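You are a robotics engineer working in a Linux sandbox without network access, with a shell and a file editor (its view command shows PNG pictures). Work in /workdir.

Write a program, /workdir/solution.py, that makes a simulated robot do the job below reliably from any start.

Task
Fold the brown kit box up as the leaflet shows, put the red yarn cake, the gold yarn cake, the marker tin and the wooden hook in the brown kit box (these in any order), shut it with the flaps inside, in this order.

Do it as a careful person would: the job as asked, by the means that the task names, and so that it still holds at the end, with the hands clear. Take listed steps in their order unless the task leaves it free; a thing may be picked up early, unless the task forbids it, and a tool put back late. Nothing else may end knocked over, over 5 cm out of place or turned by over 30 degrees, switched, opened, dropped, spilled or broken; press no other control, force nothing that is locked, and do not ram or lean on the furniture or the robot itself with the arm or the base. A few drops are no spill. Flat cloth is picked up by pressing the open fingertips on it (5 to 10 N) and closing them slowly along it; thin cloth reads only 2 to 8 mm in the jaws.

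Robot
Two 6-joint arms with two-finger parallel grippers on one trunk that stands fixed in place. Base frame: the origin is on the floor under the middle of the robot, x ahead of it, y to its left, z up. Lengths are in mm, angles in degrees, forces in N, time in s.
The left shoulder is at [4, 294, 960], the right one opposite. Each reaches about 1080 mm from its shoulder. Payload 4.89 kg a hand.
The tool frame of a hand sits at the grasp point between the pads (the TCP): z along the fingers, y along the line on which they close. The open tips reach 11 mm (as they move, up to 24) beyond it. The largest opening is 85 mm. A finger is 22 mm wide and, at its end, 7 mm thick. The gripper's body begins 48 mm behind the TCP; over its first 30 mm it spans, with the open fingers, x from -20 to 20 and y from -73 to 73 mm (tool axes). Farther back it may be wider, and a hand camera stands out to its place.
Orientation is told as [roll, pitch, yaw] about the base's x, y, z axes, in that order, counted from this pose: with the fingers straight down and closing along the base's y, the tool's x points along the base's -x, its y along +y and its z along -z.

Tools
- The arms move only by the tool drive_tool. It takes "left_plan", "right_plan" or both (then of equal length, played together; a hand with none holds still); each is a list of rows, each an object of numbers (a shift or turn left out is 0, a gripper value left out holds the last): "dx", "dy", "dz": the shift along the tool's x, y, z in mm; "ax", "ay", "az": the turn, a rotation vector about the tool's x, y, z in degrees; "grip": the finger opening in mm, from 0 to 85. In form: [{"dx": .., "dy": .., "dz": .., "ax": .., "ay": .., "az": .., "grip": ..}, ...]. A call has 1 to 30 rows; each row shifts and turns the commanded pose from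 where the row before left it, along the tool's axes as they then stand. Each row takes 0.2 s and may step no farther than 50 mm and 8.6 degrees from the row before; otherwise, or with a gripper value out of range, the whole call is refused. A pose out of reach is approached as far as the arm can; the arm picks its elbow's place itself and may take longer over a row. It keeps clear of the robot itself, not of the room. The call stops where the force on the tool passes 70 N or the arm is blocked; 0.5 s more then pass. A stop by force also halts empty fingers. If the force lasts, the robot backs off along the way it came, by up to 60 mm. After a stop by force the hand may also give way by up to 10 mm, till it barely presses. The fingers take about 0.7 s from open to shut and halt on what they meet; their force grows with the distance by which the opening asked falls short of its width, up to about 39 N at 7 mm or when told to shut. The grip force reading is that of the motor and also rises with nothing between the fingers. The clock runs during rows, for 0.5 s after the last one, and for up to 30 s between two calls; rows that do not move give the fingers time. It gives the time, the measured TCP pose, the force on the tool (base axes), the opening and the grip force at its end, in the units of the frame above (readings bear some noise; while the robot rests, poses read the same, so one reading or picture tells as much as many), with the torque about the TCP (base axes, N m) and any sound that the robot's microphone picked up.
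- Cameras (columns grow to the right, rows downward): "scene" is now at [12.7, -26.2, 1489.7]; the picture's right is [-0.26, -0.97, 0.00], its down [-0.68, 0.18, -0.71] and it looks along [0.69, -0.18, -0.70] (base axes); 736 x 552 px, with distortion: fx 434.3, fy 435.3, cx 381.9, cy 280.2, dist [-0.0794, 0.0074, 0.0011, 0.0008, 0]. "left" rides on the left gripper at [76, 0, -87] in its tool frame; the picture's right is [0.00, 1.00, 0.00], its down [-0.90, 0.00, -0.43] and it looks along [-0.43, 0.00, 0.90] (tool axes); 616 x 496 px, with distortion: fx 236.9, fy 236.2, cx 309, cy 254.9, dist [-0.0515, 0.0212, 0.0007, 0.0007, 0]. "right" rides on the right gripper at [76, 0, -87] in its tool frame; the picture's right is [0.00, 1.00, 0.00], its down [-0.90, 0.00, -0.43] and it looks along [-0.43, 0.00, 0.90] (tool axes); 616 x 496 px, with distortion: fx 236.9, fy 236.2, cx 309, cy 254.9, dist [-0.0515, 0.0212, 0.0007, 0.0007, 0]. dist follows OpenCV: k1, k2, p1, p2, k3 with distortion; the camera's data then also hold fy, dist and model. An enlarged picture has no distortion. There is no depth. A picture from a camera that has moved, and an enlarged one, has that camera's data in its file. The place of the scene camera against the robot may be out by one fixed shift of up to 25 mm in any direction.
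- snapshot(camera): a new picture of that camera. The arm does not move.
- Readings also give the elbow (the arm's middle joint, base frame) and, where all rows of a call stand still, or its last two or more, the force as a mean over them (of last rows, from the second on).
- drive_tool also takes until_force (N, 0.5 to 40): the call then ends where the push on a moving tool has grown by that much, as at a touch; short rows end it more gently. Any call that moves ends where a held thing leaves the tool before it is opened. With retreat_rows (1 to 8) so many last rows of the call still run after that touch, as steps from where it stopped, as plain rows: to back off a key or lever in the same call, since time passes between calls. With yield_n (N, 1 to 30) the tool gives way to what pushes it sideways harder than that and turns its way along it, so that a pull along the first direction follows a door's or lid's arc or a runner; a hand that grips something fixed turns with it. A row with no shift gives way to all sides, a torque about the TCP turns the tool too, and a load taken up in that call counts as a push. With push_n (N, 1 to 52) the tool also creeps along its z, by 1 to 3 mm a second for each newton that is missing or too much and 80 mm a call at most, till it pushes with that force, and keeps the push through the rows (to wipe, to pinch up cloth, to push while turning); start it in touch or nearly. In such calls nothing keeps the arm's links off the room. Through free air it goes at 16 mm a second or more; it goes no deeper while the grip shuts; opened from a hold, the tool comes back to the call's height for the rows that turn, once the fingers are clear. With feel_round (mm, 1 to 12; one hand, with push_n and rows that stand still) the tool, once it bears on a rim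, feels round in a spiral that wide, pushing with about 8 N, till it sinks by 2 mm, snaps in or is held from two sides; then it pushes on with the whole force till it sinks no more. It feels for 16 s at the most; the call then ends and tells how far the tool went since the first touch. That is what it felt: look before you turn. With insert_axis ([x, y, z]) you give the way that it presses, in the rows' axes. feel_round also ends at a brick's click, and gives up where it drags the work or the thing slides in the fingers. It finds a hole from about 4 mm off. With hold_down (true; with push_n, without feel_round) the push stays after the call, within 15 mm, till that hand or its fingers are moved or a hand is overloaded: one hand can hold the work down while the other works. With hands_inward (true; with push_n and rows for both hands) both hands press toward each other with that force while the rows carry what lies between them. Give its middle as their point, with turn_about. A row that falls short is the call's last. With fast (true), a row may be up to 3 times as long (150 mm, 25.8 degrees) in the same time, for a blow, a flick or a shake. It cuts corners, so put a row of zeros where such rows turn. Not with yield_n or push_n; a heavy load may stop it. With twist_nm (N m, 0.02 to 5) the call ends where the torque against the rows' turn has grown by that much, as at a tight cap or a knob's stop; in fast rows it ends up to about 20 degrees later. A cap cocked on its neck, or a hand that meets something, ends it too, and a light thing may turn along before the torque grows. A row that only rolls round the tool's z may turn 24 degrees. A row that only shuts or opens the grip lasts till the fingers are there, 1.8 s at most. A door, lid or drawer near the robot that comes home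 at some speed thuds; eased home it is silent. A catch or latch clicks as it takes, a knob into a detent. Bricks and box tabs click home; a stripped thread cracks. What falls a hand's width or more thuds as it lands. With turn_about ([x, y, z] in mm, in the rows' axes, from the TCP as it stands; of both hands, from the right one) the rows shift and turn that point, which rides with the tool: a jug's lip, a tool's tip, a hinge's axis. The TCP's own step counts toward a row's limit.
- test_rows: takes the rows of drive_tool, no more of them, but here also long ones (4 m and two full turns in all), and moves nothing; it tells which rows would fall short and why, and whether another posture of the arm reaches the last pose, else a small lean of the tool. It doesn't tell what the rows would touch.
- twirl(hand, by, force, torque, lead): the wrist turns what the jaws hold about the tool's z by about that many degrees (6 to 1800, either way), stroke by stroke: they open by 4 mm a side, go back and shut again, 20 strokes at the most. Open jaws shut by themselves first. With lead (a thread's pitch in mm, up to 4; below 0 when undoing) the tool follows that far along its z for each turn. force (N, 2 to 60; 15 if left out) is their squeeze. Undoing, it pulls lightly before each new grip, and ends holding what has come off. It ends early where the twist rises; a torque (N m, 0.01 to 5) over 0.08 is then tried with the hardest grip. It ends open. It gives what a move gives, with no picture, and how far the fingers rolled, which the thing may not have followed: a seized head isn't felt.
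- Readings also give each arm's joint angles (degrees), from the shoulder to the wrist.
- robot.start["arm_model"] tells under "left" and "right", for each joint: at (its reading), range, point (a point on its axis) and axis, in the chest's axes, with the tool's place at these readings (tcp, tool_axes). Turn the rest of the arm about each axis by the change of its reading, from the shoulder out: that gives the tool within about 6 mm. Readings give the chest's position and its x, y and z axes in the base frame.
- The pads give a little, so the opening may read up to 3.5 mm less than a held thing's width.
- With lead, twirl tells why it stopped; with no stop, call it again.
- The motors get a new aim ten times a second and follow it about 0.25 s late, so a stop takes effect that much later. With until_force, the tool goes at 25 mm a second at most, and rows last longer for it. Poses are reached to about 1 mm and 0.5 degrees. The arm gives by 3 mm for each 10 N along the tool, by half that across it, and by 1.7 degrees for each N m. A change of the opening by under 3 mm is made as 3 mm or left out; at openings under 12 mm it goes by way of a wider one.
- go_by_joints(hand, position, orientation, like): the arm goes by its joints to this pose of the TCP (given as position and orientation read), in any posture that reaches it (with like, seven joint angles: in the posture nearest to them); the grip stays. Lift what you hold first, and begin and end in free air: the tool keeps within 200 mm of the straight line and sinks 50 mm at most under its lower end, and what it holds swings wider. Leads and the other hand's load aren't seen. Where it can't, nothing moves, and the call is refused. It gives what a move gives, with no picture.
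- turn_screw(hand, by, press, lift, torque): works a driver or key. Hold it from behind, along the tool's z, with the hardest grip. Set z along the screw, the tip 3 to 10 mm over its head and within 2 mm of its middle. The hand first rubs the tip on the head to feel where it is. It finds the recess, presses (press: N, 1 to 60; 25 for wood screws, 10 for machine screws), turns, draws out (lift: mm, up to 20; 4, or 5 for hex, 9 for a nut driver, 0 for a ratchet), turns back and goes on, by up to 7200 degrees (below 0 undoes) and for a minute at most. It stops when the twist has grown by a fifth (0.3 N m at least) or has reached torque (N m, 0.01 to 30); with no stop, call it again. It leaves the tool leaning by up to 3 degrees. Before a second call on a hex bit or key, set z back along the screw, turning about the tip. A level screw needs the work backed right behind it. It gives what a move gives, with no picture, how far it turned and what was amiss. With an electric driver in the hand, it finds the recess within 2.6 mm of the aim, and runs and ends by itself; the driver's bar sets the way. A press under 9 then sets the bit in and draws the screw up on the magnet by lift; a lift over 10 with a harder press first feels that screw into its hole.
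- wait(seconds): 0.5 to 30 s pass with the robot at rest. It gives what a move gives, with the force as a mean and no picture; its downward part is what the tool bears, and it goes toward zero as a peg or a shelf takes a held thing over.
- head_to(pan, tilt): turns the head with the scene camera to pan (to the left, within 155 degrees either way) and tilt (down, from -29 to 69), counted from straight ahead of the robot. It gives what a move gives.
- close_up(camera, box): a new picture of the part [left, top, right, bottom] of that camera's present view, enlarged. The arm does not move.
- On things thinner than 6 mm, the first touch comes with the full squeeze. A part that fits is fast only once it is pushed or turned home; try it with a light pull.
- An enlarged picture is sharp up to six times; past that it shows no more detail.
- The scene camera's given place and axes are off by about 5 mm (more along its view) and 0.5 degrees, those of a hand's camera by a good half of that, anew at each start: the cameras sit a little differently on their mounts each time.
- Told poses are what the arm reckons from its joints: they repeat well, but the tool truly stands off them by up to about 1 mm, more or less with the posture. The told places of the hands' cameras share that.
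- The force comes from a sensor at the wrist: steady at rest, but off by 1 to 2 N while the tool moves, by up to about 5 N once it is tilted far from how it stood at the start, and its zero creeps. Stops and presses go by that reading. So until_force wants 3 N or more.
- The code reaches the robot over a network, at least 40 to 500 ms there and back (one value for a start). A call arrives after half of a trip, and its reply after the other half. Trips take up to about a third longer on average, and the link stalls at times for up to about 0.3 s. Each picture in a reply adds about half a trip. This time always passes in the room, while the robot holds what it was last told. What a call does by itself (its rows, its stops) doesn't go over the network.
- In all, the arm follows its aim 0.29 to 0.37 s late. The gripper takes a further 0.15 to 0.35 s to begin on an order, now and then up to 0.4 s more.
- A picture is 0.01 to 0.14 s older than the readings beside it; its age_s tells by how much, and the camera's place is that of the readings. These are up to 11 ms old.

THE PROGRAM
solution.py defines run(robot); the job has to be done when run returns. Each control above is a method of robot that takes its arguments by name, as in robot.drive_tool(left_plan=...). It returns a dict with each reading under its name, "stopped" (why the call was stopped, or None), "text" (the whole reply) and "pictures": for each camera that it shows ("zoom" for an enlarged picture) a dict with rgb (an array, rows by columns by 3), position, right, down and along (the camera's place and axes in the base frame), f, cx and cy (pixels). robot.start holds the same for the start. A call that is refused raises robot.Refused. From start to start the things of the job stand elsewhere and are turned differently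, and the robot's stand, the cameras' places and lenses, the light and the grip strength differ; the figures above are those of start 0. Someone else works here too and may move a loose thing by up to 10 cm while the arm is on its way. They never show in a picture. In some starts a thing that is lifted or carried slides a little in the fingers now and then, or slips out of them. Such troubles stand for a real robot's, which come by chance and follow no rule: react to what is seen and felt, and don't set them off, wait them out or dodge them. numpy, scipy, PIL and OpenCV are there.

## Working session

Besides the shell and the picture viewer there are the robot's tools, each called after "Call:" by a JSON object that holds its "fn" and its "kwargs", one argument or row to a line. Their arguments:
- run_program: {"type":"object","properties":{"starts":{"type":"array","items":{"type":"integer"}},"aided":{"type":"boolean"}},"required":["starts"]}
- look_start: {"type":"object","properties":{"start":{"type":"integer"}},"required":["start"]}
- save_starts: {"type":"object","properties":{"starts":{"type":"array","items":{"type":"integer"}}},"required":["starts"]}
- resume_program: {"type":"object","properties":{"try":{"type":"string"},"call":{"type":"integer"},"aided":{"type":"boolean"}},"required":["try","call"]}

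Start 0 reads:
t: 0.0
left_position: [557.9, 51.5, 1056.1]
left_orientation: [0.0, 0.0, 0.0]
left_contact_force: [0.0, 0.0, 0.0]
left_torque: [0.0, 0.0, 0.0]
left_grip_width: 85.2
left_gripper_force: 0.0
left_joint angles: [24.0, 16.3, 0.0, 84.0, 100.3, 90.0, 24.0]
left_elbow: [166.0, 364.9, 1368.2]
right_position: [457.6, -429.0, 1009.9]
right_orientation: [0.1, 0.1, 0.0]
right_contact_force: [0.0, 0.0, 0.0]
right_torque: [0.0, 0.0, 0.0]
right_grip_width: 85.2
right_gripper_force: 0.0
right_joint angles: [-21.0, -13.3, 0.0, 121.4, 108.0, 89.9, -21.0]
right_elbow: [-28.9, -378.1, 1373.9]
chest position: [0.1, -0.0, 959.9]
chest axes: [[1.0, 0.0, 0.0], [0.0, 1.0, 0.0], [0.0, 0.0, 1.0]]
head pan, tilt: [-14.9, 44.5]
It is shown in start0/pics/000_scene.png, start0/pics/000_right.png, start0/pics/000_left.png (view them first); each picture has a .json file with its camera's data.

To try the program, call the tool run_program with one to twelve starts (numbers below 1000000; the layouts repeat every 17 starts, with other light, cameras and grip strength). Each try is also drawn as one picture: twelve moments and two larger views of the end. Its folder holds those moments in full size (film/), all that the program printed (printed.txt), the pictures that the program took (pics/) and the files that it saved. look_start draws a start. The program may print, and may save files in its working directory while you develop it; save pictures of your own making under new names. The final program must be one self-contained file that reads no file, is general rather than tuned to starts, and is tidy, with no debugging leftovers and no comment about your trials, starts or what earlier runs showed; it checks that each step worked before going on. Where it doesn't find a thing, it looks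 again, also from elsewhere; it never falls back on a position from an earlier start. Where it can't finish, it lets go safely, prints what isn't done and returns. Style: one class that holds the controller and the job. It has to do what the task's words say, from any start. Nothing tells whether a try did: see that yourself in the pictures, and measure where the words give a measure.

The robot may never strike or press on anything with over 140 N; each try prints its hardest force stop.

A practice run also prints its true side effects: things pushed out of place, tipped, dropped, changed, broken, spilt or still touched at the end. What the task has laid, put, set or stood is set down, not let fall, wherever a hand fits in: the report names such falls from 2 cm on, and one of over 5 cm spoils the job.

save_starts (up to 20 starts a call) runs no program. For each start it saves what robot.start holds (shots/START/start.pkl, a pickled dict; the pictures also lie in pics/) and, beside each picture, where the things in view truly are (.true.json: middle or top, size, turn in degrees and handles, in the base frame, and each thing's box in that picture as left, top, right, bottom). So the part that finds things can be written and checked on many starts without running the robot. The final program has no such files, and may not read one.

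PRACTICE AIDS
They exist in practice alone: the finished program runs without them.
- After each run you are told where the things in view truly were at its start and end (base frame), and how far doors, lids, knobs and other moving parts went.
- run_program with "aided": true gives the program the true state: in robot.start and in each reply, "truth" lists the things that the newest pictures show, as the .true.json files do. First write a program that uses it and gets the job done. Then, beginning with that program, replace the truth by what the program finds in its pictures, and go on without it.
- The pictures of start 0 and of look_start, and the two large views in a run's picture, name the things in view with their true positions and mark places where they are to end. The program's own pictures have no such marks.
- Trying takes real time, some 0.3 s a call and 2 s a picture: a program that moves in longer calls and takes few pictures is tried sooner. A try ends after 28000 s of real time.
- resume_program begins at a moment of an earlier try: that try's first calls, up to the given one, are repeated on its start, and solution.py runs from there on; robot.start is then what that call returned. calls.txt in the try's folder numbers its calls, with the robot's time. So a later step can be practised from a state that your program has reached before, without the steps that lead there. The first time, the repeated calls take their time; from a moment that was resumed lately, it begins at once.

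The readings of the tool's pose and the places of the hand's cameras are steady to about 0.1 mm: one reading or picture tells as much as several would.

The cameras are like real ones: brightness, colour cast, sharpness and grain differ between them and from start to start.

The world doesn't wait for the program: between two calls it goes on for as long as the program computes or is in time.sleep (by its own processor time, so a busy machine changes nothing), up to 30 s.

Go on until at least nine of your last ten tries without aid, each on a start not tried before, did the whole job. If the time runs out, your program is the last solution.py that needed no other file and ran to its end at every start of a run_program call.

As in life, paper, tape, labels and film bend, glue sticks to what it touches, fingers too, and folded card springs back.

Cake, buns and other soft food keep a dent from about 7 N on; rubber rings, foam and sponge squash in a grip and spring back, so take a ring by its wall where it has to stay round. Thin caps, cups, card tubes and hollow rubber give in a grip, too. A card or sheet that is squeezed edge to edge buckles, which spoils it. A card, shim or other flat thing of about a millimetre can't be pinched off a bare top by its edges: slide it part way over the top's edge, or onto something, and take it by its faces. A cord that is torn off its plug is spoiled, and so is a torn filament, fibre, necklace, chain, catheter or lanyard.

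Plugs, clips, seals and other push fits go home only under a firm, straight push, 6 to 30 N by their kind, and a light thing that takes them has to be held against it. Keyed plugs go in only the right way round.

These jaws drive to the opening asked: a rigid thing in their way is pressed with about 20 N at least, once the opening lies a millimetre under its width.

```bash
cd /workdir; ls -laR . | head -50; cat start0/pics/*.json; nproc; python3 -V
```

```text
.:
total 16
drwxr-xr-x  4 agent agent 4096 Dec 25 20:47 .
drwxr-xr-x 22 root  root  4096 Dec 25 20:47 ..
drwxr-xr-x  2 agent agent 4096 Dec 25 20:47 pics
drwxr-xr-x  3 agent agent 4096 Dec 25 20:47 start0

./pics:
total 8
drwxr-xr-x 2 agent agent 4096 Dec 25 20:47 .
drwxr-xr-x 4 agent agent 4096 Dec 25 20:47 ..

./start0:
total 12
drwxr-xr-x 3 agent agent 4096 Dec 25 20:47 .
drwxr-xr-x 4 agent agent 4096 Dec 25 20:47 ..
drwxr-xr-x 2 agent agent 4096 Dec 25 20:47 pics

./start0/pics:
total 1344
drwxr-xr-x 2 agent agent   4096 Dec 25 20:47 .
drwxr-xr-x 3 agent agent   4096 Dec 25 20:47 ..
-rw-r--r-- 1 agent agent    272 Jan  1  1970 000_left.json
-rw-r--r-- 1 agent agent 412739 Jan  1  1970 000_left.png
-rw-r--r-- 1 agent agent    272 Jan  1  1970 000_right.json
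-rw-r--r-- 1 agent agent 397488 Jan  1  1970 000_right.png
-rw-r--r-- 1 agent agent    273 Jan  1  1970 000_scene.json
-rw-r--r-- 1 agent agent 538374 Jan  1  1970 000_scene.png
{"position": [482.0, 52.2, 1143.1], "right": [-0.0006, 1.0, -0.0005], "down": [0.9028, 0.0008, 0.4301], "along": [0.4301, -0.0002, -0.9028], "f": 236.9, "cx": 309.0, "cy": 254.9, "fy": 236.2, "dist": [-0.0515, 0.0212, 0.0007, 0.0007, 0], "model": "radial", "age_s": 0.035}{"position": [381.3, -429.8, 1096.8], "right": [-0.0012, 1.0, 0.0013], "down": [0.9031, 0.0005, 0.4294], "along": [0.4294, 0.0017, -0.9031], "f": 236.9, "cx": 309.0, "cy": 254.9, "fy": 236.2, "dist": [-0.0515, 0.0212, 0.0007, 0.0007, 0], "model": "radial", "age_s": 0.041}{"position": [12.7, -26.2, 1489.7], "right": [-0.2565, -0.9666, 0.0], "down": [-0.6775, 0.1798, -0.7132], "along": [0.6893, -0.1829, -0.701], "f": 434.3, "cx": 381.9, "cy": 280.2, "fy": 435.3, "dist": [-0.0794, 0.0074, 0.0011, 0.0008, 0], "model": "radial", "age_s": 0.025}2
Python 3.13.15
```

View /workdir/start0/pics/000_scene.png

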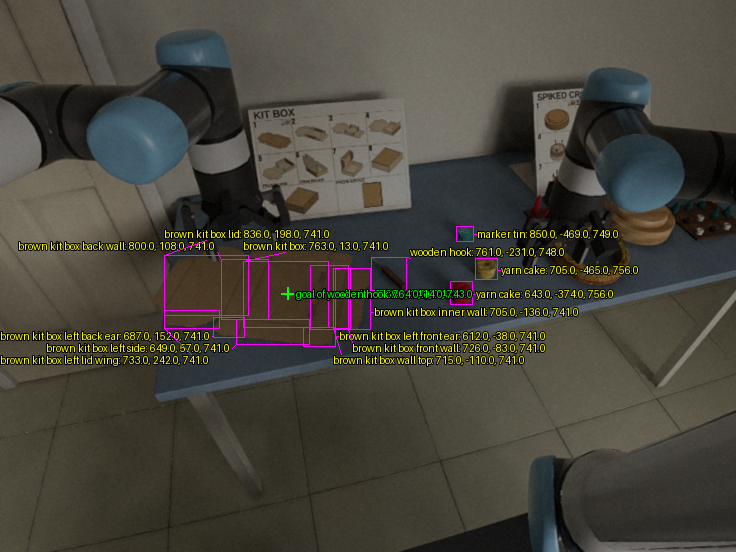

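View /workdir/start0/pics/000_right.png

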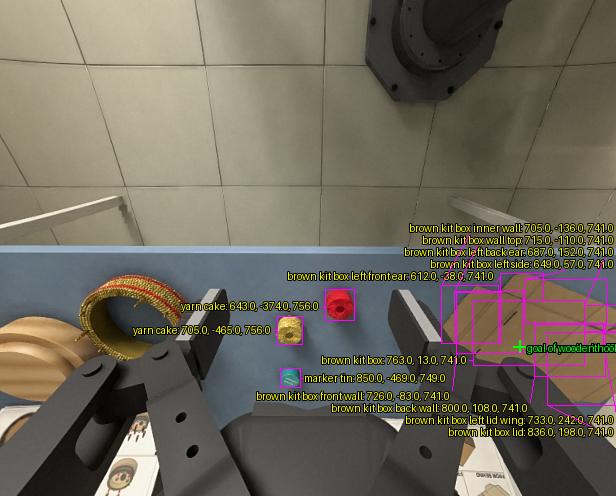

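View /workdir/start0/pics/000_left.png

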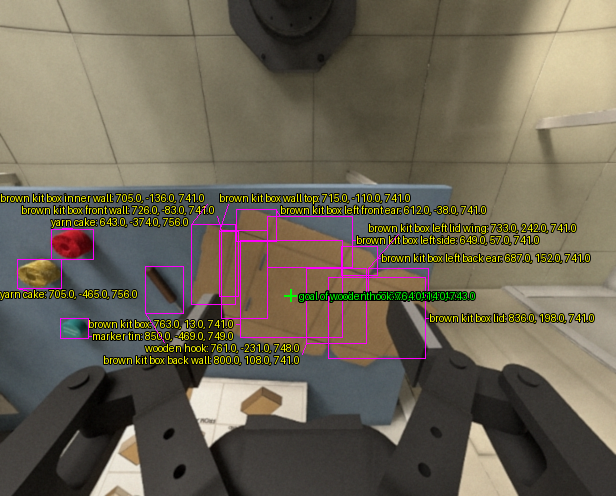

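Call:
{"fn": "save_starts", "kwargs": {
  "starts": [0,1,2,3,4,5,6,7,8,9,10,11,12,13,14,15,16]
}}

```text
shots/0: start.pkl, pics/000_scene.true.json, pics/000_right.true.json, pics/000_left.true.json
shots/1: start.pkl, pics/000_scene.true.json, pics/000_right.true.json, pics/000_left.true.json
shots/2: start.pkl, pics/000_scene.true.json, pics/000_right.true.json, pics/000_left.true.json
shots/3: start.pkl, pics/000_scene.true.json, pics/000_right.true.json, pics/000_left.true.json
shots/4: start.pkl, pics/000_scene.true.json, pics/000_right.true.json, pics/000_left.true.json
shots/5: start.pkl, pics/000_scene.true.json, pics/000_right.true.json, pics/000_left.true.json
shots/6: start.pkl, pics/000_scene.true.json, pics/000_right.true.json, pics/000_left.true.json
shots/7: start.pkl, pics/000_scene.true.json, pics/000_right.true.json, pics/000_left.true.json
shots/8: start.pkl, pics/000_scene.true.json, pics/000_right.true.json, pics/000_left.true.json
shots/9: start.pkl, pics/000_scene.true.json, pics/000_right.true.json, pics/000_left.true.json
shots/10: start.pkl, pics/000_scene.true.json, pics/000_right.true.json, pics/000_left.true.json
shots/11: start.pkl, pics/000_scene.true.json, pics/000_right.true.json, pics/000_left.true.json
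shots/12: start.pkl, pics/000_scene.true.json, pics/000_right.true.json, pics/000_left.true.json
shots/13: start.pkl, pics/000_scene.true.json, pics/000_right.true.json, pics/000_left.true.json
shots/14: start.pkl, pics/000_scene.true.json, pics/000_right.true.json, pics/000_left.true.json
shots/15: start.pkl, pics/000_scene.true.json, pics/000_right.true.json, pics/000_left.true.json
shots/16: start.pkl, pics/000_scene.true.json, pics/000_right.true.json, pics/000_left.true.json
```

```bash
cd /workdir; ls shots/0 shots/0/pics; cat shots/0/pics/000_left.true.json; echo; python3 -c "
import pickle
d=pickle.load(open('shots/0/start.pkl','rb'))
for k,v in d.items():
    if k!='pictures': print(k,':',v)
for k,v in d['pictures'].items(): print(k,{a:b for a,b in v.items() if a!='rgb'})
"
```

```text
shots/0:
pics
start.pkl

shots/0/pics:
000_left.json
000_left.png
000_left.true.json
000_right.json
000_right.png
000_right.true.json
000_scene.json
000_scene.png
000_scene.true.json
{"time_s": 0.0, "things": [{"name": "brown kit box", "centre": [763.0, 13.0, 741.0], "size": [193.0, 153.0, 3.0], "yaw": -21.0, "tilt": 0, "foot_top_z": [740.0, 743.0], "box": [240, 240, 342, 337]}, {"name": "yarn cake", "centre": [643.0, -374.0, 756.0], "size": [47.0, 47.0, 32.0], "yaw": 25.0, "tilt": 0, "foot_top_z": [740.0, 772.0], "box": [51, 229, 93, 259]}, {"name": "brown kit box inside", "top": [764.0, 14.0, 743.0], "size": [166.0, 116.0], "yaw": -21.0}, {"name": "yarn cake", "centre": [705.0, -465.0, 756.0], "size": [47.0, 47.0, 32.0], "yaw": -159.0, "tilt": 0, "foot_top_z": [740.0, 772.0], "box": [17, 259, 61, 288]}, {"name": "marker tin", "centre": [850.0, -469.0, 749.0], "size": [42.0, 42.0, 19.0], "yaw": -123.0, "tilt": 0, "foot_top_z": [740.0, 759.0], "box": [60, 318, 88, 338]}, {"name":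 "wooden hook", "centre": [761.0, -231.0, 748.0], "size": [137.0, 16.0, 17.0], "yaw": 21.0, "tilt": 0, "foot_top_z": [740.0, 757.0], "box": [145, 266, 183, 313]}, {"name": "brown kit box left side", "centre": [649.0, 57.0, 741.0], "moves": "turns", "axis": [0.36, 0.93, 0.0], "pivot": [673.0, 48.0, 741.0], "now": 0.0, "shut_open": [90.0, 0.0], "box": [267, 216, 352, 267]}, {"name": "brown kit box left front ear", "centre": [612.0, -38.0, 741.0], "handles": [[613.0, -63.0, 741.0]], "moves": "turns", "axis": [-0.93, 0.36, 0.0], "pivot": [622.0, -11.0, 741.0], "now": -0.0, "shut_open": [90.0, 0.0], "box": [236, 209, 276, 241]}, {"name": "brown kit box left back ear", "centre": [687.0, 152.0, 741.0], "handles": [[704.0, 169.0, 741.0]], "moves": "turns", "axis": [0.93, -0.36, 0.0], "pivot": [676.0, 126.0, 741.0], "now": 0.0, "shut_open": [90.0, 0.0], "box": [341, 246, 377, 275]}, {"name": "brown kit box front wall", "centre": [726.0, -83.0, 741.0], "moves": "turns", "axis": [-0.93, 0.36, 0.0], "pivot": [735.0, -59.0, 741.0], "now": -0.0, "shut_open": [90.0, 0.0], "box": [221, 230, 267, 318]}, {"name": "brown kit box wall top", "centre": [715.0, -110.0, 741.0], "moves": "turns", "axis": [-0.93, 0.36, 0.0], "pivot": [717.0, -106.0, 741.0], "now": -0.0, "shut_open": [90.0, 0.0], "box": [219, 231, 238, 296]}, {"name": "brown kit box inner wall", "centre": [705.0, -136.0, 741.0], "handles": [[699.0, -152.0, 741.0]], "moves": "turns", "axis": [-0.93, 0.36, 0.0], "pivot": [714.0, -113.0, 741.0], "now": -0.0, "shut_open": [90.0, 0.0], "box": [191, 224, 235, 304]}, {"name": "brown kit box back wall", "centre": [800.0, 108.0, 741.0], "moves": "turns", "axis": [0.93, -0.36, 0.0], "pivot": [791.0, 84.0, 741.0], "now": -0.0, "shut_open": [90.0, 0.0], "box": [306, 268, 366, 343]}, {"name":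 "brown kit box left lid wing", "centre": [733.0, 242.0, 741.0], "handles": [[723.0, 259.0, 741.0]], "moves": "turns", "axis": [0.36, 0.93, 0.0], "pivot": [750.0, 232.0, 741.0], "now": 0.0, "shut_open": [90.0, 0.0], "box": [368, 268, 428, 298]}, {"name": "brown kit box lid", "centre": [836.0, 198.0, 741.0], "moves": "turns", "axis": [0.93, -0.36, 0.0], "pivot": [810.0, 131.0, 741.0], "now": 0.0, "shut_open": [90.0, 0.0], "box": [328, 277, 425, 358]}]}
stopped : None
text : t: 0.0
left_position: [557.9, 51.5, 1056.1]
left_orientation: [0.0, 0.0, 0.0]
left_contact_force: [0.0, 0.0, 0.0]
left_torque: [0.0, 0.0, 0.0]
left_grip_width: 85.2
left_gripper_force: 0.0
left_joint angles: [24.0, 16.3, 0.0, 84.0, 100.3, 90.0, 24.0]
left_elbow: [166.0, 364.9, 1368.2]
right_position: [457.6, -429.0, 1009.9]
right_orientation: [0.1, 0.1, 0.0]
right_contact_force: [0.0, 0.0, 0.0]
right_torque: [0.0, 0.0, 0.0]
right_grip_width: 85.2
right_gripper_force: 0.0
right_joint angles: [-21.0, -13.3, 0.0, 121.4, 108.0, 89.9, -21.0]
right_elbow: [-28.9, -378.1, 1373.9]
chest position: [0.1, -0.0, 959.9]
chest axes: [[1.0, 0.0, 0.0], [0.0, 1.0, 0.0], [0.0, 0.0, 1.0]]
head pan, tilt: [-14.9, 44.5]
t : 0.0
left_position : [557.9, 51.5, 1056.1]
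left_orientation : [0.0, 0.0, 0.0]
left_contact_force : [0.0, 0.0, 0.0]
left_torque : [0.0, 0.0, 0.0]
left_grip_width : 85.2
left_gripper_force : 0.0
left_joint angles : [24.0, 16.3, 0.0, 84.0, 100.3, 90.0, 24.0]
left_elbow : [166.0, 364.9, 1368.2]
right_position : [457.6, -429.0, 1009.9]
right_orientation : [0.1, 0.1, 0.0]
right_contact_force : [0.0, 0.0, 0.0]
right_torque : [0.0, 0.0, 0.0]
right_grip_width : 85.2
right_gripper_force : 0.0
right_joint angles : [-21.0, -13.3, 0.0, 121.4, 108.0, 89.9, -21.0]
right_elbow : [-28.9, -378.1, 1373.9]
chest position : [0.1, -0.0, 959.9]
chest axes : [[1.0, 0.0, 0.0], [0.0, 1.0, 0.0], [0.0, 0.0, 1.0]]
head pan, tilt : [-14.9, 44.5]
arm_model : {'left': {'at': [24.02, 16.28, 0.0, 83.98, 100.26, 89.98, 24.02], 'range': [[-170.0, 170.0], [-95.0, 112.0], [0.0, 0.0], [2.0, 164.0], [-66.0, 273.0], [-170.0, 170.0], [-175.0, 175.0]], 'point': [[60.0, 420.0, 0.0], [3.8, 293.9, 0.0], [3.8, 293.9, 0.0], [166.0, 365.1, 408.0], [518.3, 208.1, 338.2], [466.6, 92.1, 338.2], [557.9, 51.4, 238.2]], 'axis': [[0.0, 0.0, -1.0], [0.407, 0.9134, 0.0], [0.0, 0.0, 0.0], [0.407, 0.9134, 0.0], [-0.407, -0.9134, 0.0], [0.9134, -0.407, 0.0], [0.0001, 0.0002, 1.0]], 'slides': [False, False, False, False, False, False, False], 'tcp': [557.9, 51.3, 96.1], 'tool_axes': [[-1.0, -0.0001, 0.0001], [-0.0001, 1.0, -0.0002], [-0.0001, -0.0002, -1.0]]}, 'right': {'at': [-20.99, -13.29, 0.0, 121.4, 108.03, 89.94, -21.03], 'range': [[-170.0, 170.0], [-95.0, 112.0], [0.0, 0.0], [2.0, 164.0], [-66.0, 273.0], [-170.0, 170.0], [-175.0, 175.0]], 'point': [[60.0, -420.0, 0.0], [109.4, -291.2, 0.0], [109.4, -291.2, 0.0], [-28.7, -378.5, 413.6], [319.1, -511.9, 291.8], [364.6, -393.4, 291.8], [457.9, -429.0, 191.6]], 'axis': [[0.0, 0.0, 1.0], [0.3583, 0.9336, 0.0], [0.0, 0.0,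 0.0], [0.3583, 0.9336, 0.0], [-0.3583, -0.9336, 0.0], [-0.9336, 0.3583, 0.0014], [-0.001, 0.0015, -1.0]], 'slides': [False, False, False, False, False, False, False], 'tcp': [457.7, -428.8, 49.6], 'tool_axes': [[-1.0, -0.0007, 0.001], [-0.0007, 1.0, 0.0015], [-0.001, 0.0015, -1.0]]}}
scene {'position': array([  12.7,  -26.2, 1489.7]), 'right': array([-0.2565, -0.9666,  0.    ]), 'down': array([-0.6775,  0.1798, -0.7132]), 'along': array([ 0.6893, -0.1829, -0.701 ]), 'f': 434.3, 'cx': 381.9, 'cy': 280.2, 'fy': 435.3, 'dist': array([-0.0794,  0.0074,  0.0011,  0.0008,  0.    ]), 'model': 'radial', 'age_s': 0.025}
right {'position': array([ 381.3, -429.8, 1096.8]), 'right': array([-0.0012,  1.    ,  0.0013]), 'down': array([9.031e-01, 5.000e-04, 4.294e-01]), 'along': array([ 0.4294,  0.0017, -0.9031]), 'f': 236.9, 'cx': 309.0, 'cy': 254.9, 'fy': 236.2, 'dist': array([-0.0515,  0.0212,  0.0007,  0.0007,  0.    ]), 'model': 'radial', 'age_s': 0.041}
left {'position': array([ 482. ,   52.2, 1143.1]), 'right': array([-6.e-04,  1.e+00, -5.e-04]), 'down': array([9.028e-01, 8.000e-04, 4.301e-01]), 'along': array([ 4.301e-01, -2.000e-04, -9.028e-01]), 'f': 236.9, 'cx': 309.0, 'cy': 254.9, 'fy': 236.2, 'dist': array([-0.0515,  0.0212,  0.0007,  0.0007,  0.    ]), 'model': 'radial', 'age_s': 0.035}
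```

```bash
cd /workdir; cat > show_truth.py <<'E'
import json,pickle,sys
import numpy as np
for s in range(17):
    T={}
    for c in ['scene','left','right']:
        for t in json.load(open(f'shots/{s}/pics/000_{c}.true.json'))['things']:
            k=t['name']
            if k=='yarn cake': k+=str(t['centre'])
            T[k]=t
    d=pickle.load(open(f'shots/{s}/start.pkl','rb'))
    print('---',s,d['left_position'],d['right_position'],d['head pan, tilt'],d['chest position'])
    for k,t in T.items():
        if 'moves' not in t: print('   ',k,t.get('centre',t.get('top')),t['size'],t['yaw'])
    print('    parts',[k.replace('brown kit box ','') for k,t in T.items() if 'moves' in t])
E
python3 show_truth.py; python3 -c "
from PIL import Image
ims=[Image.open(f'shots/{s}/pics/000_scene.png') for s in range(17)]
for n,(a,b) in enumerate([(0,6),(6,12),(12,17)]):
    W=Image.new('RGB',(736*3,552*2))
    for i,im in enumerate(ims[a:b]): W.paste(im,((i%3)*736,(i//3)*552))
    W.save(f'pics/sheet{n}.png')
"
```

```text
--- 0 [557.9, 51.5, 1056.1] [457.6, -429.0, 1009.9] [-14.9, 44.5] [0.1, -0.0, 959.9]
    brown kit box [763.0, 13.0, 741.0] [193.0, 153.0, 3.0] -21.0
    yarn cake[643.0, -374.0, 756.0] [643.0, -374.0, 756.0] [47.0, 47.0, 32.0] 25.0
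    brown kit box inside [764.0, 14.0, 743.0] [166.0, 116.0] -21.0
    yarn cake[705.0, -465.0, 756.0] [705.0, -465.0, 756.0] [47.0, 47.0, 32.0] -159.0
    marker tin [850.0, -469.0, 749.0] [42.0, 42.0, 19.0] -123.0
    wooden hook [761.0, -231.0, 748.0] [137.0, 16.0, 17.0] 21.0
    parts ['left side', 'left front ear', 'left back ear', 'front wall', 'wall top', 'inner wall', 'back wall', 'left lid wing', 'lid']
--- 1 [686.7, 193.0, 992.9] [631.2, -422.9, 1011.7] [-13.5, 38.2] [-0.1, 0.1, 960.2]
    brown kit box [781.0, -4.0, 741.0] [193.0, 153.0, 3.0] 28.0
    yarn cake[667.0, -223.0, 756.0] [667.0, -223.0, 756.0] [47.0, 47.0, 32.0] -73.0
    brown kit box inside [780.0, -2.0, 743.0] [166.0, 116.0] 28.0
    yarn cake[881.0, -308.0, 756.0] [881.0, -308.0, 756.0] [47.0, 47.0, 32.0] 94.0
    marker tin [761.0, -300.0, 749.0] [42.0, 42.0, 19.0] -92.0
    wooden hook [714.0, -360.0, 748.0] [137.0, 16.0, 17.0] 170.0
    crown band [686.0, -695.0, 774.0] [185.0, 185.0, 68.0] -90.0
    parts ['lid', 'lid flap', 'right lid wing', 'back wall', 'left lid wing', 'right back ear', 'left back ear', 'right side', 'left side']
--- 2 [550.3, 108.4, 985.6] [494.4, -334.5, 994.9] [-13.2, 39.8] [0.1, 0.1, 960.1]
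    brown kit box [779.0, -62.0, 741.0] [193.0, 153.0, 3.0] 16.0
    yarn cake[998.0, -277.0, 756.0] [998.0, -277.0, 756.0] [47.0, 47.0, 32.0] 168.0
    brown kit box inside [778.0, -61.0, 743.0] [166.0, 116.0] 16.0
    yarn cake[820.0, -305.0, 756.0] [820.0, -305.0, 756.0] [47.0, 47.0, 32.0] 38.0
    marker tin [687.0, -291.0, 749.0] [42.0, 42.0, 19.0] -176.0
    wooden hook [708.0, -481.0, 748.0] [137.0, 16.0, 17.0] -87.0
    parts ['left lid wing', 'left back ear', 'lid', 'lid flap', 'back wall', 'left side', 'left front ear', 'right lid wing', 'right back ear', 'inner wall']
--- 3 [594.1, 47.5, 998.6] [483.5, -393.4, 1060.2] [-8.9, 39.5] [0.1, -0.1, 959.9]
    brown kit box [831.0, -56.0, 741.0] [193.0, 153.0, 3.0] 22.0
    yarn cake[694.0, -236.0, 756.0] [694.0, -236.0, 756.0] [47.0, 47.0, 32.0] 94.0
    brown kit box inside [830.0, -54.0, 743.0] [166.0, 116.0] 22.0
    yarn cake[868.0, -400.0, 756.0] [868.0, -400.0, 756.0] [47.0, 47.0, 32.0] -169.0
    marker tin [892.0, -308.0, 749.0] [42.0, 42.0, 19.0] 63.0
    wooden hook [786.0, -367.0, 748.0] [137.0, 16.0, 17.0] 80.0
    parts ['left lid wing', 'left back ear', 'lid', 'left side', 'back wall', 'lid flap', 'right lid wing', 'left front ear', 'right back ear', 'front wall']
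--- 4 [559.2, -40.6, 1060.4] [481.5, -444.8, 1040.0] [-19.7, 43.7] [0.0, -0.0, 960.0]
    brown kit box [758.0, -175.0, 741.0] [193.0, 153.0, 3.0] 21.0
    yarn cake[715.0, -472.0, 756.0] [715.0, -472.0, 756.0] [47.0, 47.0, 32.0] 114.0
    brown kit box inside [757.0, -174.0, 743.0] [166.0, 116.0] 21.0
    yarn cake[656.0, -395.0, 756.0] [656.0, -395.0, 756.0] [47.0, 47.0, 32.0] 104.0
    marker tin [617.0, -505.0, 749.0] [42.0, 42.0, 19.0] 123.0
    wooden hook [807.0, -528.0, 748.0] [137.0, 16.0, 17.0] -95.0
    parts ['left lid wing', 'left back ear', 'lid', 'back wall', 'lid flap', 'left side', 'left front ear', 'right lid wing', 'right back ear']
--- 5 [555.6, 72.8, 1045.8] [543.4, -390.7, 1048.8] [-11.7, 43.9] [0.0, 0.1, 959.9]
    brown kit box [712.0, -63.0, 741.0] [193.0, 153.0, 3.0] -29.0
    yarn cake[938.0, -336.0, 756.0] [938.0, -336.0, 756.0] [47.0, 47.0, 32.0] 137.0
    brown kit box inside [713.0, -61.0, 743.0] [166.0, 116.0] -29.0
    yarn cake[637.0, -393.0, 756.0] [637.0, -393.0, 756.0] [47.0, 47.0, 32.0] 40.0
    marker tin [921.0, -228.0, 749.0] [42.0, 42.0, 19.0] -149.0
    wooden hook [754.0, -342.0, 748.0] [137.0, 16.0, 17.0] -19.0
    crown band [686.0, -645.0, 774.0] [185.0, 185.0, 68.0] -90.0
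    parts ['left side', 'left back ear', 'left front ear', 'left lid wing', 'back wall', 'inner wall', 'wall top', 'front wall', 'lid']
--- 6 [556.5, 63.0, 1028.0] [510.1, -429.9, 977.7] [-12.4, 39.5] [-0.1, 0.1, 960.0]
    brown kit box [768.0, -53.0, 741.0] [193.0, 153.0, 3.0] -4.0
    yarn cake[612.0, -308.0, 756.0] [612.0, -308.0, 756.0] [47.0, 47.0, 32.0] -72.0
    brown kit box inside [768.0, -51.0, 743.0] [166.0, 116.0] -4.0
    yarn cake[903.0, -375.0, 756.0] [903.0, -375.0, 756.0] [47.0, 47.0, 32.0] 109.0
    marker tin [777.0, -304.0, 749.0] [42.0, 42.0, 19.0] -22.0
    wooden hook [745.0, -465.0, 748.0] [137.0, 16.0, 17.0] 100.0
    crown band [686.0, -745.0, 774.0] [185.0, 185.0, 68.0] -90.0
    parts ['left back ear', 'left side', 'left lid wing', 'back wall', 'left front ear', 'lid', 'inner wall', 'lid flap', 'front wall']
--- 7 [554.2, 82.9, 1054.7] [624.1, -491.8, 1008.9] [-12.1, 44.1] [-0.1, 0.1, 959.8]
    brown kit box [756.0, -64.0, 741.0] [193.0, 153.0, 3.0] -24.0
    yarn cake[777.0, -493.0, 756.0] [777.0, -493.0, 756.0] [47.0, 47.0, 32.0] 155.0
    brown kit box inside [756.0, -62.0, 743.0] [166.0, 116.0] -24.0
    yarn cake[807.0, -337.0, 756.0] [807.0, -337.0, 756.0] [47.0, 47.0, 32.0] 25.0
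    marker tin [674.0, -322.0, 749.0] [42.0, 42.0, 19.0] 159.0
    wooden hook [903.0, -430.0, 748.0] [137.0, 16.0, 17.0] -71.0
    crown band [736.0, -695.0, 774.0] [185.0, 185.0, 68.0] -90.0
    tall spike [887.0, -705.0, 780.0] [20.0, 20.0, 64.0] 180.0
    parts ['left back ear', 'left side', 'left front ear', 'left lid wing', 'inner wall', 'back wall', 'wall top']
--- 8 [555.5, 72.8, 1031.9] [405.0, -460.4, 987.3] [-8.2, 30.5] [0.1, -0.1, 960.1]
    brown kit box [787.0, -94.0, 741.0] [193.0, 153.0, 3.0] -2.0
    yarn cake[690.0, -488.0, 756.0] [690.0, -488.0, 756.0] [47.0, 47.0, 32.0] -102.0
    brown kit box inside [787.0, -92.0, 743.0] [166.0, 116.0] -2.0
    yarn cake[699.0, -349.0, 756.0] [699.0, -349.0, 756.0] [47.0, 47.0, 32.0] 90.0
    marker tin [886.0, -425.0, 749.0] [42.0, 42.0, 19.0] -83.0
    wooden hook [805.0, -506.0, 748.0] [137.0, 16.0, 17.0] -83.0
    parts ['left back ear', 'left lid wing', 'left side', 'lid', 'back wall', 'lid flap', 'left front ear']
--- 9 [560.2, 20.8, 1078.6] [621.9, -431.7, 1014.4] [-16.2, 46.7] [0.0, -0.1, 960.1]
    brown kit box [692.0, -36.0, 741.0] [193.0, 153.0, 3.0] -10.0
    yarn cake[713.0, -415.0, 756.0] [713.0, -415.0, 756.0] [47.0, 47.0, 32.0] -119.0
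    brown kit box inside [692.0, -34.0, 743.0] [166.0, 116.0] -10.0
    yarn cake[812.0, -242.0, 756.0] [812.0, -242.0, 756.0] [47.0, 47.0, 32.0] 148.0
    marker tin [637.0, -366.0, 749.0] [42.0, 42.0, 19.0] 102.0
    wooden hook [847.0, -337.0, 748.0] [137.0, 16.0, 17.0] 157.0
    crown band [686.0, -645.0, 774.0] [185.0, 185.0, 68.0] -90.0
    tall spike [837.0, -603.0, 780.0] [20.0, 20.0, 64.0] -180.0
    parts ['left side', 'left back ear', 'left front ear', 'inner wall', 'back wall', 'left lid wing', 'wall top', 'front wall']
--- 10 [641.5, 83.2, 993.7] [556.6, -489.2, 1054.5] [-9.0, 45.1] [-0.0, 0.1, 960.0]
    brown kit box [673.0, 12.0, 741.0] [193.0, 153.0, 3.0] -8.0
    yarn cake[874.0, -339.0, 756.0] [874.0, -339.0, 756.0] [47.0, 47.0, 32.0] 108.0
    brown kit box inside [674.0, 13.0, 743.0] [166.0, 116.0] -8.0
    yarn cake[804.0, -201.0, 756.0] [804.0, -201.0, 756.0] [47.0, 47.0, 32.0] -22.0
    marker tin [633.0, -292.0, 749.0] [42.0, 42.0, 19.0] -176.0
    wooden hook [724.0, -377.0, 748.0] [137.0, 16.0, 17.0] -65.0
    parts ['back wall', 'left back ear', 'left side', 'lid', 'left lid wing', 'right back ear', 'front wall', 'right side', 'left front ear', 'wall top']
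--- 11 [555.2, 77.3, 1041.6] [647.2, -408.1, 1030.1] [-5.3, 36.3] [0.0, -0.1, 960.0]
    brown kit box [776.0, 46.0, 741.0] [193.0, 153.0, 3.0] 7.0
    yarn cake[719.0, -202.0, 756.0] [719.0, -202.0, 756.0] [47.0, 47.0, 32.0] -92.0
    brown kit box inside [776.0, 48.0, 743.0] [166.0, 116.0] 7.0
    yarn cake[793.0, -227.0, 756.0] [793.0, -227.0, 756.0] [47.0, 47.0, 32.0] -127.0
    marker tin [876.0, -491.0, 749.0] [42.0, 42.0, 19.0] 177.0
    wooden hook [711.0, -445.0, 748.0] [137.0, 16.0, 17.0] 95.0
    crown band [736.0, -695.0, 774.0] [185.0, 185.0, 68.0] -90.0
    parts ['left back ear', 'left side', 'left lid wing', 'left front ear', 'back wall', 'lid', 'front wall', 'wall top', 'inner wall']
--- 12 [560.3, -4.5, 1059.9] [499.3, -473.4, 1037.3] [-15.4, 44.2] [-0.0, 0.1, 960.1]
    brown kit box [756.0, 13.0, 741.0] [193.0, 153.0, 3.0] -10.0
    yarn cake[779.0, -251.0, 756.0] [779.0, -251.0, 756.0] [47.0, 47.0, 32.0] 60.0
    brown kit box inside [756.0, 14.0, 743.0] [166.0, 116.0] -10.0
    yarn cake[670.0, -338.0, 756.0] [670.0, -338.0, 756.0] [47.0, 47.0, 32.0] 162.0
    marker tin [662.0, -424.0, 749.0] [42.0, 42.0, 19.0] 80.0
    wooden hook [894.0, -479.0, 748.0] [137.0, 16.0, 17.0] -16.0
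    crown band [736.0, -695.0, 774.0] [185.0, 185.0, 68.0] -90.0
    parts ['left side', 'left front ear', 'left back ear', 'front wall', 'wall top', 'inner wall', 'back wall', 'left lid wing', 'lid']
--- 13 [559.9, -16.3, 980.2] [378.3, -558.2, 1028.7] [-19.7, 44.7] [0.0, 0.2, 960.1]
    brown kit box [708.0, -168.0, 741.0] [193.0, 153.0, 3.0] 33.0
    yarn cake[792.0, -590.0, 756.0] [792.0, -590.0, 756.0] [47.0, 47.0, 32.0] -5.0
    brown kit box inside [707.0, -167.0, 743.0] [166.0, 116.0] 33.0
    yarn cake[784.0, -448.0, 756.0] [784.0, -448.0, 756.0] [47.0, 47.0, 32.0] -37.0
    marker tin [618.0, -437.0, 749.0] [42.0, 42.0, 19.0] -84.0
    wooden hook [845.0, -463.0, 748.0] [137.0, 16.0, 17.0] 87.0
    parts ['lid', 'left lid wing', 'lid flap', 'back wall', 'left back ear', 'right lid wing', 'right back ear', 'left side', 'right side', 'front wall']
--- 14 [559.8, 19.5, 1063.3] [521.8, -569.9, 1054.8] [-22.4, 45.3] [0.1, -0.2, 960.0]
    brown kit box [717.0, -133.0, 741.0] [193.0, 153.0, 3.0] 0.0
    yarn cake[915.0, -256.0, 756.0] [915.0, -256.0, 756.0] [47.0, 47.0, 32.0] -2.0
    brown kit box inside [717.0, -131.0, 743.0] [166.0, 116.0] 0.0
    yarn cake[791.0, -392.0, 756.0] [791.0, -392.0, 756.0] [47.0, 47.0, 32.0] -81.0
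    marker tin [693.0, -400.0, 749.0] [42.0, 42.0, 19.0] 138.0
    wooden hook [654.0, -506.0, 748.0] [137.0, 16.0, 17.0] -166.0
    crown band [686.0, -695.0, 774.0] [185.0, 185.0, 68.0] -90.0
    parts ['left back ear', 'left lid wing', 'left side', 'lid', 'back wall', 'lid flap', 'left front ear', 'right lid wing', 'right back ear']
--- 15 [560.1, 20.5, 1040.5] [504.2, -407.1, 995.8] [-14.6, 43.9] [-0.2, 0.1, 960.1]
    brown kit box [705.0, -35.0, 741.0] [193.0, 153.0, 3.0] -17.0
    yarn cake[649.0, -360.0, 756.0] [649.0, -360.0, 756.0] [47.0, 47.0, 32.0] -12.0
    brown kit box inside [705.0, -33.0, 743.0] [166.0, 116.0] -17.0
    yarn cake[752.0, -289.0, 756.0] [752.0, -289.0, 756.0] [47.0, 47.0, 32.0] -77.0
    marker tin [1004.0, -301.0, 749.0] [42.0, 42.0, 19.0] 157.0
    wooden hook [722.0, -495.0, 748.0] [137.0, 16.0, 17.0] -149.0
    parts ['left side', 'left back ear', 'left front ear', 'back wall', 'front wall', 'left lid wing', 'wall top', 'inner wall', 'lid', 'right side']
--- 16 [560.5, 1.7, 1072.3] [603.4, -498.5, 981.5] [-15.3, 46.1] [-0.2, 0.0, 960.2]
    brown kit box [740.0, -11.0, 741.0] [193.0, 153.0, 3.0] 17.0
    yarn cake[693.0, -281.0, 756.0] [693.0, -281.0, 756.0] [47.0, 47.0, 32.0] -42.0
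    brown kit box inside [739.0, -10.0, 743.0] [166.0, 116.0] 17.0
    yarn cake[715.0, -404.0, 756.0] [715.0, -404.0, 756.0] [47.0, 47.0, 32.0] -79.0
    marker tin [821.0, -371.0, 749.0] [42.0, 42.0, 19.0] 65.0
    wooden hook [701.0, -500.0, 748.0] [137.0, 16.0, 17.0] -27.0
    crown band [686.0, -695.0, 774.0] [185.0, 185.0, 68.0] -90.0
    tall spike [889.0, -653.0, 780.0] [20.0, 20.0, 64.0] -180.0
    parts ['left back ear', 'left side', 'left lid wing', 'back wall', 'left front ear', 'lid']
```

View /workdir/pics/sheet0.png

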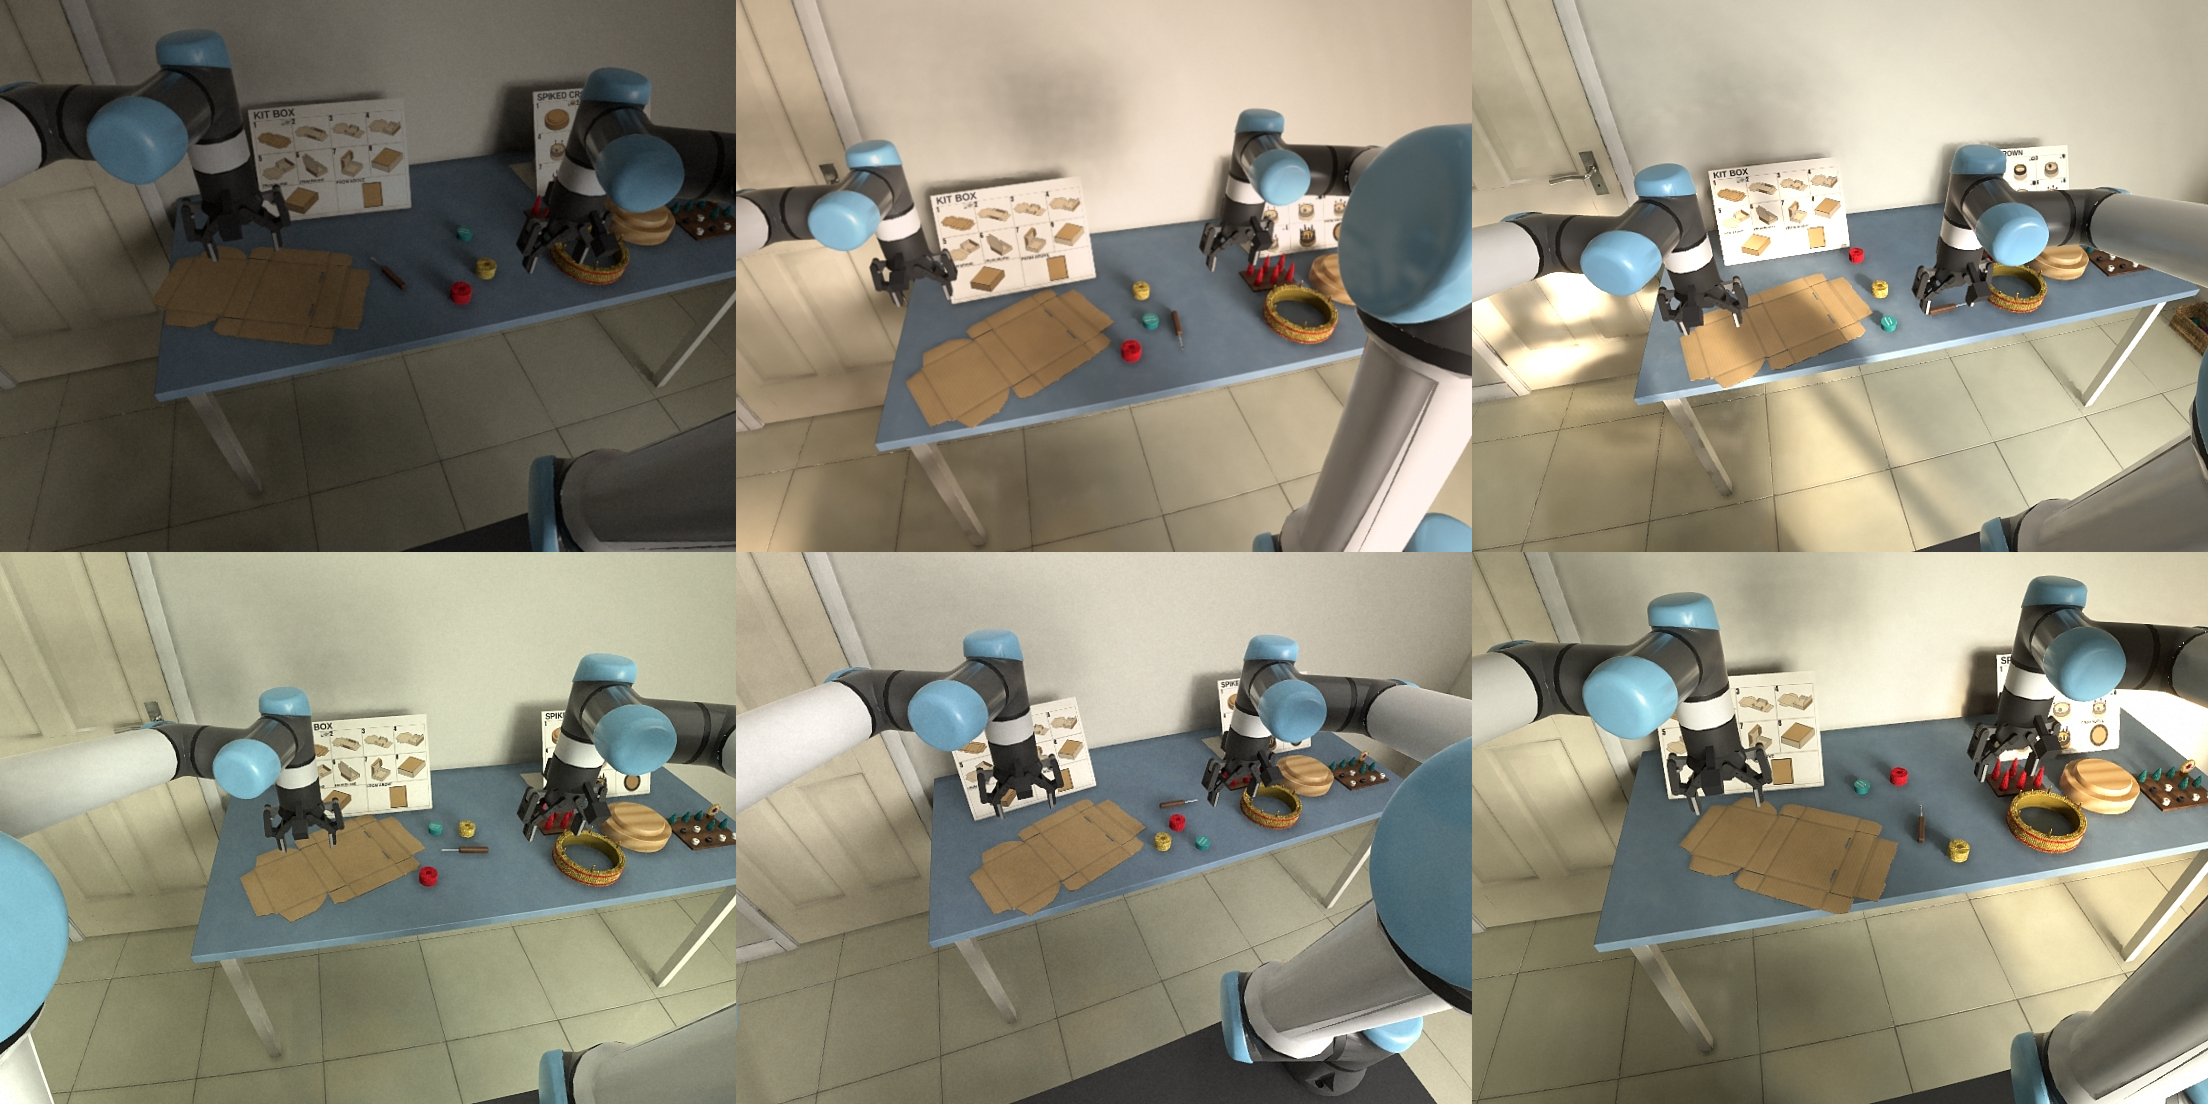

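```bash
cd /workdir; cat > solution.py <<'E'
import json, numpy as np
from PIL import Image
def run(robot):
    r=robot.close_up(camera='scene', box=[185,170,370,310])
    Image.fromarray(r['pictures']['zoom']['rgb']).save('leaf.png')
    print(r['text'])
    for i,b in enumerate([[190,190,280,250],[270,180,360,240],[195,225,285,285],[275,215,365,275]]):
        r=robot.close_up(camera='scene', box=b)
        Image.fromarray(r['pictures']['zoom']['rgb']).save(f'leaf{i}.png')
    r=robot.close_up(camera='scene', box=[160,270,390,440])
    Image.fromarray(r['pictures']['zoom']['rgb']).save('blank.png')
    print({k:v for k,v in r['pictures']['zoom'].items() if k!='rgb'}, r['pictures']['zoom']['rgb'].shape)
    print(json.dumps(r.get('truth')))
    r=robot.head_to(pan=0,tilt=45)
    print(r['text'], r['pictures'].keys())
    print(json.dumps(r.get('truth')))
E
```

```text
(no output)
```

Call:
{"fn": "run_program", "kwargs": {
  "starts": [1],
  "aided": true
}}

```text
start 1: the program ran to its end; ended at 4 s after 7 calls; force stops 0; side effects: none; picture: runs/002_start1/film.png
truly, at the start (base frame, mm): brown kit box middle [781.0, -4.0, 741.0], turned 28.0 degrees; yarn cake middle [667.0, -223.0, 756.0], turned -73.0 degrees; brown kit box inside top [780.0, -2.0, 743.0], turned 28.0 degrees; yarn cake middle [881.0, -308.0, 756.0], turned 94.0 degrees; marker tin middle [761.0, -300.0, 749.0], turned -92.0 degrees; wooden hook middle [714.0, -360.0, 748.0], turned 170.0 degrees; brown kit box lid middle [688.0, 172.0, 741.0], turned to 0.0 degrees (shut 90.0, open 0.0); brown kit box lid flap middle [645.0, 254.0, 741.0], turned to 0.0 degrees (shut 90.0, open 0.0); brown kit box right lid wing middle [785.0, 227.0, 741.0], turned to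 0.0 degrees (shut 90.0, open 0.0); brown kit box back wall middle [733.0, 87.0, 741.0], turned to -0.0 degrees (shut 90.0, open 0.0); brown kit box left lid wing middle [588.0, 123.0, 741.0], turned to 0.0 degrees (shut 90.0, open 0.0); brown kit box right back ear middle [841.0, 143.0, 741.0], turned to 0.0 degrees (shut 90.0, open 0.0); brown kit box left back ear middle [626.0, 29.0, 741.0], turned to 0.0 degrees (shut 90.0, open 0.0); brown kit box right side middle [889.0, 53.0, 741.0], turned to 0.0 degrees (shut 90.0, open 0.0); brown kit box left side middle [673.0, -61.0, 741.0], turned to 0.0 degrees (shut 90.0, open 0.0); crown band middle [686.0, -695.0, 774.0], turned -90.0 degrees
truly, at the end (base frame, mm): brown kit box middle [781.0, -4.0, 741.0], turned 28.0 degrees; yarn cake middle [667.0, -223.0, 756.0], turned -73.0 degrees; brown kit box inside top [780.0, -2.0, 743.0], turned 28.0 degrees; yarn cake middle [881.0, -308.0, 756.0], turned 94.0 degrees; marker tin middle [761.0, -300.0, 749.0], turned -92.0 degrees; wooden hook middle [714.0, -360.0, 748.0], turned 170.0 degrees; brown kit box lid middle [688.0, 172.0, 741.0], turned to 0.0 degrees (shut 90.0, open 0.0); brown kit box lid flap middle [645.0, 254.0, 741.0], turned to 0.0 degrees (shut 90.0, open 0.0); brown kit box right lid wing middle [785.0, 227.0, 741.0], turned to 0.0 degrees (shut 90.0, open 0.0); brown kit box back wall middle [733.0, 87.0, 741.0], turned to -0.0 degrees (shut 90.0, open 0.0); brown kit box left lid wing middle [588.0, 123.0, 741.0], turned to 0.0 degrees (shut 90.0, open 0.0); brown kit box right back ear middle [841.0, 143.0, 741.0], turned to 0.0 degrees (shut 90.0, open 0.0); brown kit box left back ear middle [626.0, 29.0, 741.0], turned to 0.0 degrees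 (shut 90.0, open 0.0); brown kit box right side middle [889.0, 53.0, 741.0], turned to 0.0 degrees (shut 90.0, open 0.0); brown kit box left side middle [673.0, -61.0, 741.0], turned to 0.0 degrees (shut 90.0, open 0.0); crown band middle [686.0, -695.0, 774.0], turned -90.0 degrees
truly, parts that move: brown kit box lid turns from 90 (shut) to 0 (open) degrees: 0 at the start, 0 to 0 on the way, 0 at the end; brown kit box lid flap turns from 90 (shut) to 0 (open) degrees: 0 at the start, 0 to 0 on the way, 0 at the end; brown kit box right lid wing turns from 90 (shut) to 0 (open) degrees: 0 at the start, 0 to 0 on the way, 0 at the end; brown kit box back wall turns from 90 (shut) to 0 (open) degrees: -0 at the start, -0 to -0 on the way, -0 at the end; brown kit box left lid wing turns from 90 (shut) to 0 (open) degrees: 0 at the start, 0 to 0 on the way, 0 at the end; brown kit box right back ear turns from 90 (shut) to 0 (open) degrees: 0 at the start, 0 to 0 on the way, 0 at the end; brown kit box left back ear turns from 90 (shut) to 0 (open) degrees: 0 at the start, 0 to 0 on the way, 0 at the end; brown kit box right side turns from 90 (shut) to 0 (open) degrees: 0 at the start, 0 to 0 on the way, 0 at the end
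box inside", "top": [780.0, -2.0, 743.0], "size": [166.0, 116.0], "yaw": 28.0}, {"name": "yarn cake", "centre": [881.0, -308.0, 756.0], "size": [47.0, 47.0, 32.0], "yaw": 94.0, "tilt": 0, "foot_top_z": [740.0, 772.0]}, {"name": "marker tin", "centre": [761.0, -300.0, 749.0], "size": [42.0, 42.0, 19.0], "yaw": -92.0, "tilt": 0, "foot_top_z": [740.0, 759.0]}, {"name": "wooden hook", "centre": [714.0, -360.0, 748.0], "size": [137.0, 16.0, 17.0], "yaw": 170.0, "tilt": 0, "foot_top_z": [740.0, 757.0]}, {"name": "brown kit box lid", "centre": [688.0, 172.0, 741.0], "moves": "turns", "axis": [0.88, 0.47, 0.0], "pivot": [721.0, 109.0, 741.0], "now": 0.0, "shut_open": [90.0, 0.0]}, {"name": "brown kit box lid flap", "centre": [645.0, 254.0, 741.0], "handles": [[638.0, 266.0, 741.0]], "moves": "turns", "axis": [0.88, 0.47, 0.0], "pivot": [655.0, 235.0, 741.0], "now": 0.0, "shut_open": [90.0, 0.0]}, {"name": "brown kit box right lid wing", "centre": [785.0, 227.0, 741.0], "handles": [[793.0, 245.0, 741.0]], "moves": "turns", "axis": [0.47, -0.88, 0.0], "pivot": [769.0, 215.0, 741.0], "now": 0.0, "shut_open": [90.0, 0.0]}, {"name": "brown kit box back wall", "centre": [733.0, 87.0, 741.0], "moves": "turns", "axis": [0.88, 0.47, 0.0], "pivot": [745.0, 64.0, 741.0], "now": -0.0, "shut_open": [90.0, 0.0]}, {"name": "brown kit box left lid wing", "centre": [588.0, 123.0, 741.0], "handles": [[569.0, 126.0, 741.0]], "moves": "turns", "axis": [-0.47, 0.88, 0.0], "pivot": [607.0, 129.0, 741.0], "now": 0.0, "shut_open": [90.0, 0.0]}, {"name": "brown kit box right back ear", "centre": [841.0, 143.0, 741.0], "handles": [[827.0, 161.0, 741.0]], "moves": "turns", "axis": [0.88, 0.47, 0.0], "pivot": [855.0, 118.0, 741.0], "now": 0.0, "shut_open": [90.0, 0.0]}, {"name": "brown kit box left back ear",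 "centre": [626.0, 29.0, 741.0], "handles": [[624.0, 53.0, 741.0]], "moves": "turns", "axis": [0.88, 0.47, 0.0], "pivot": [638.0, 4.0, 741.0], "now": 0.0, "shut_open": [90.0, 0.0]}, {"name": "brown kit box right side", "centre": [889.0, 53.0, 741.0], "moves": "turns", "axis": [0.47, -0.88, 0.0], "pivot": [866.0, 41.0, 741.0], "now": 0.0, "shut_open": [90.0, 0.0]}, {"name": "brown kit box left side", "centre": [673.0, -61.0, 741.0], "moves": "turns", "axis": [-0.47, 0.88, 0.0], "pivot": [696.0, -49.0, 741.0], "now": 0.0, "shut_open": [90.0, 0.0]}, {"name": "crown band", "centre": [686.0, -695.0, 774.0], "size": [185.0, 185.0, 68.0], "yaw": -90.0, "tilt": 0, "foot_top_z": [740.0, 808.0]}]
```

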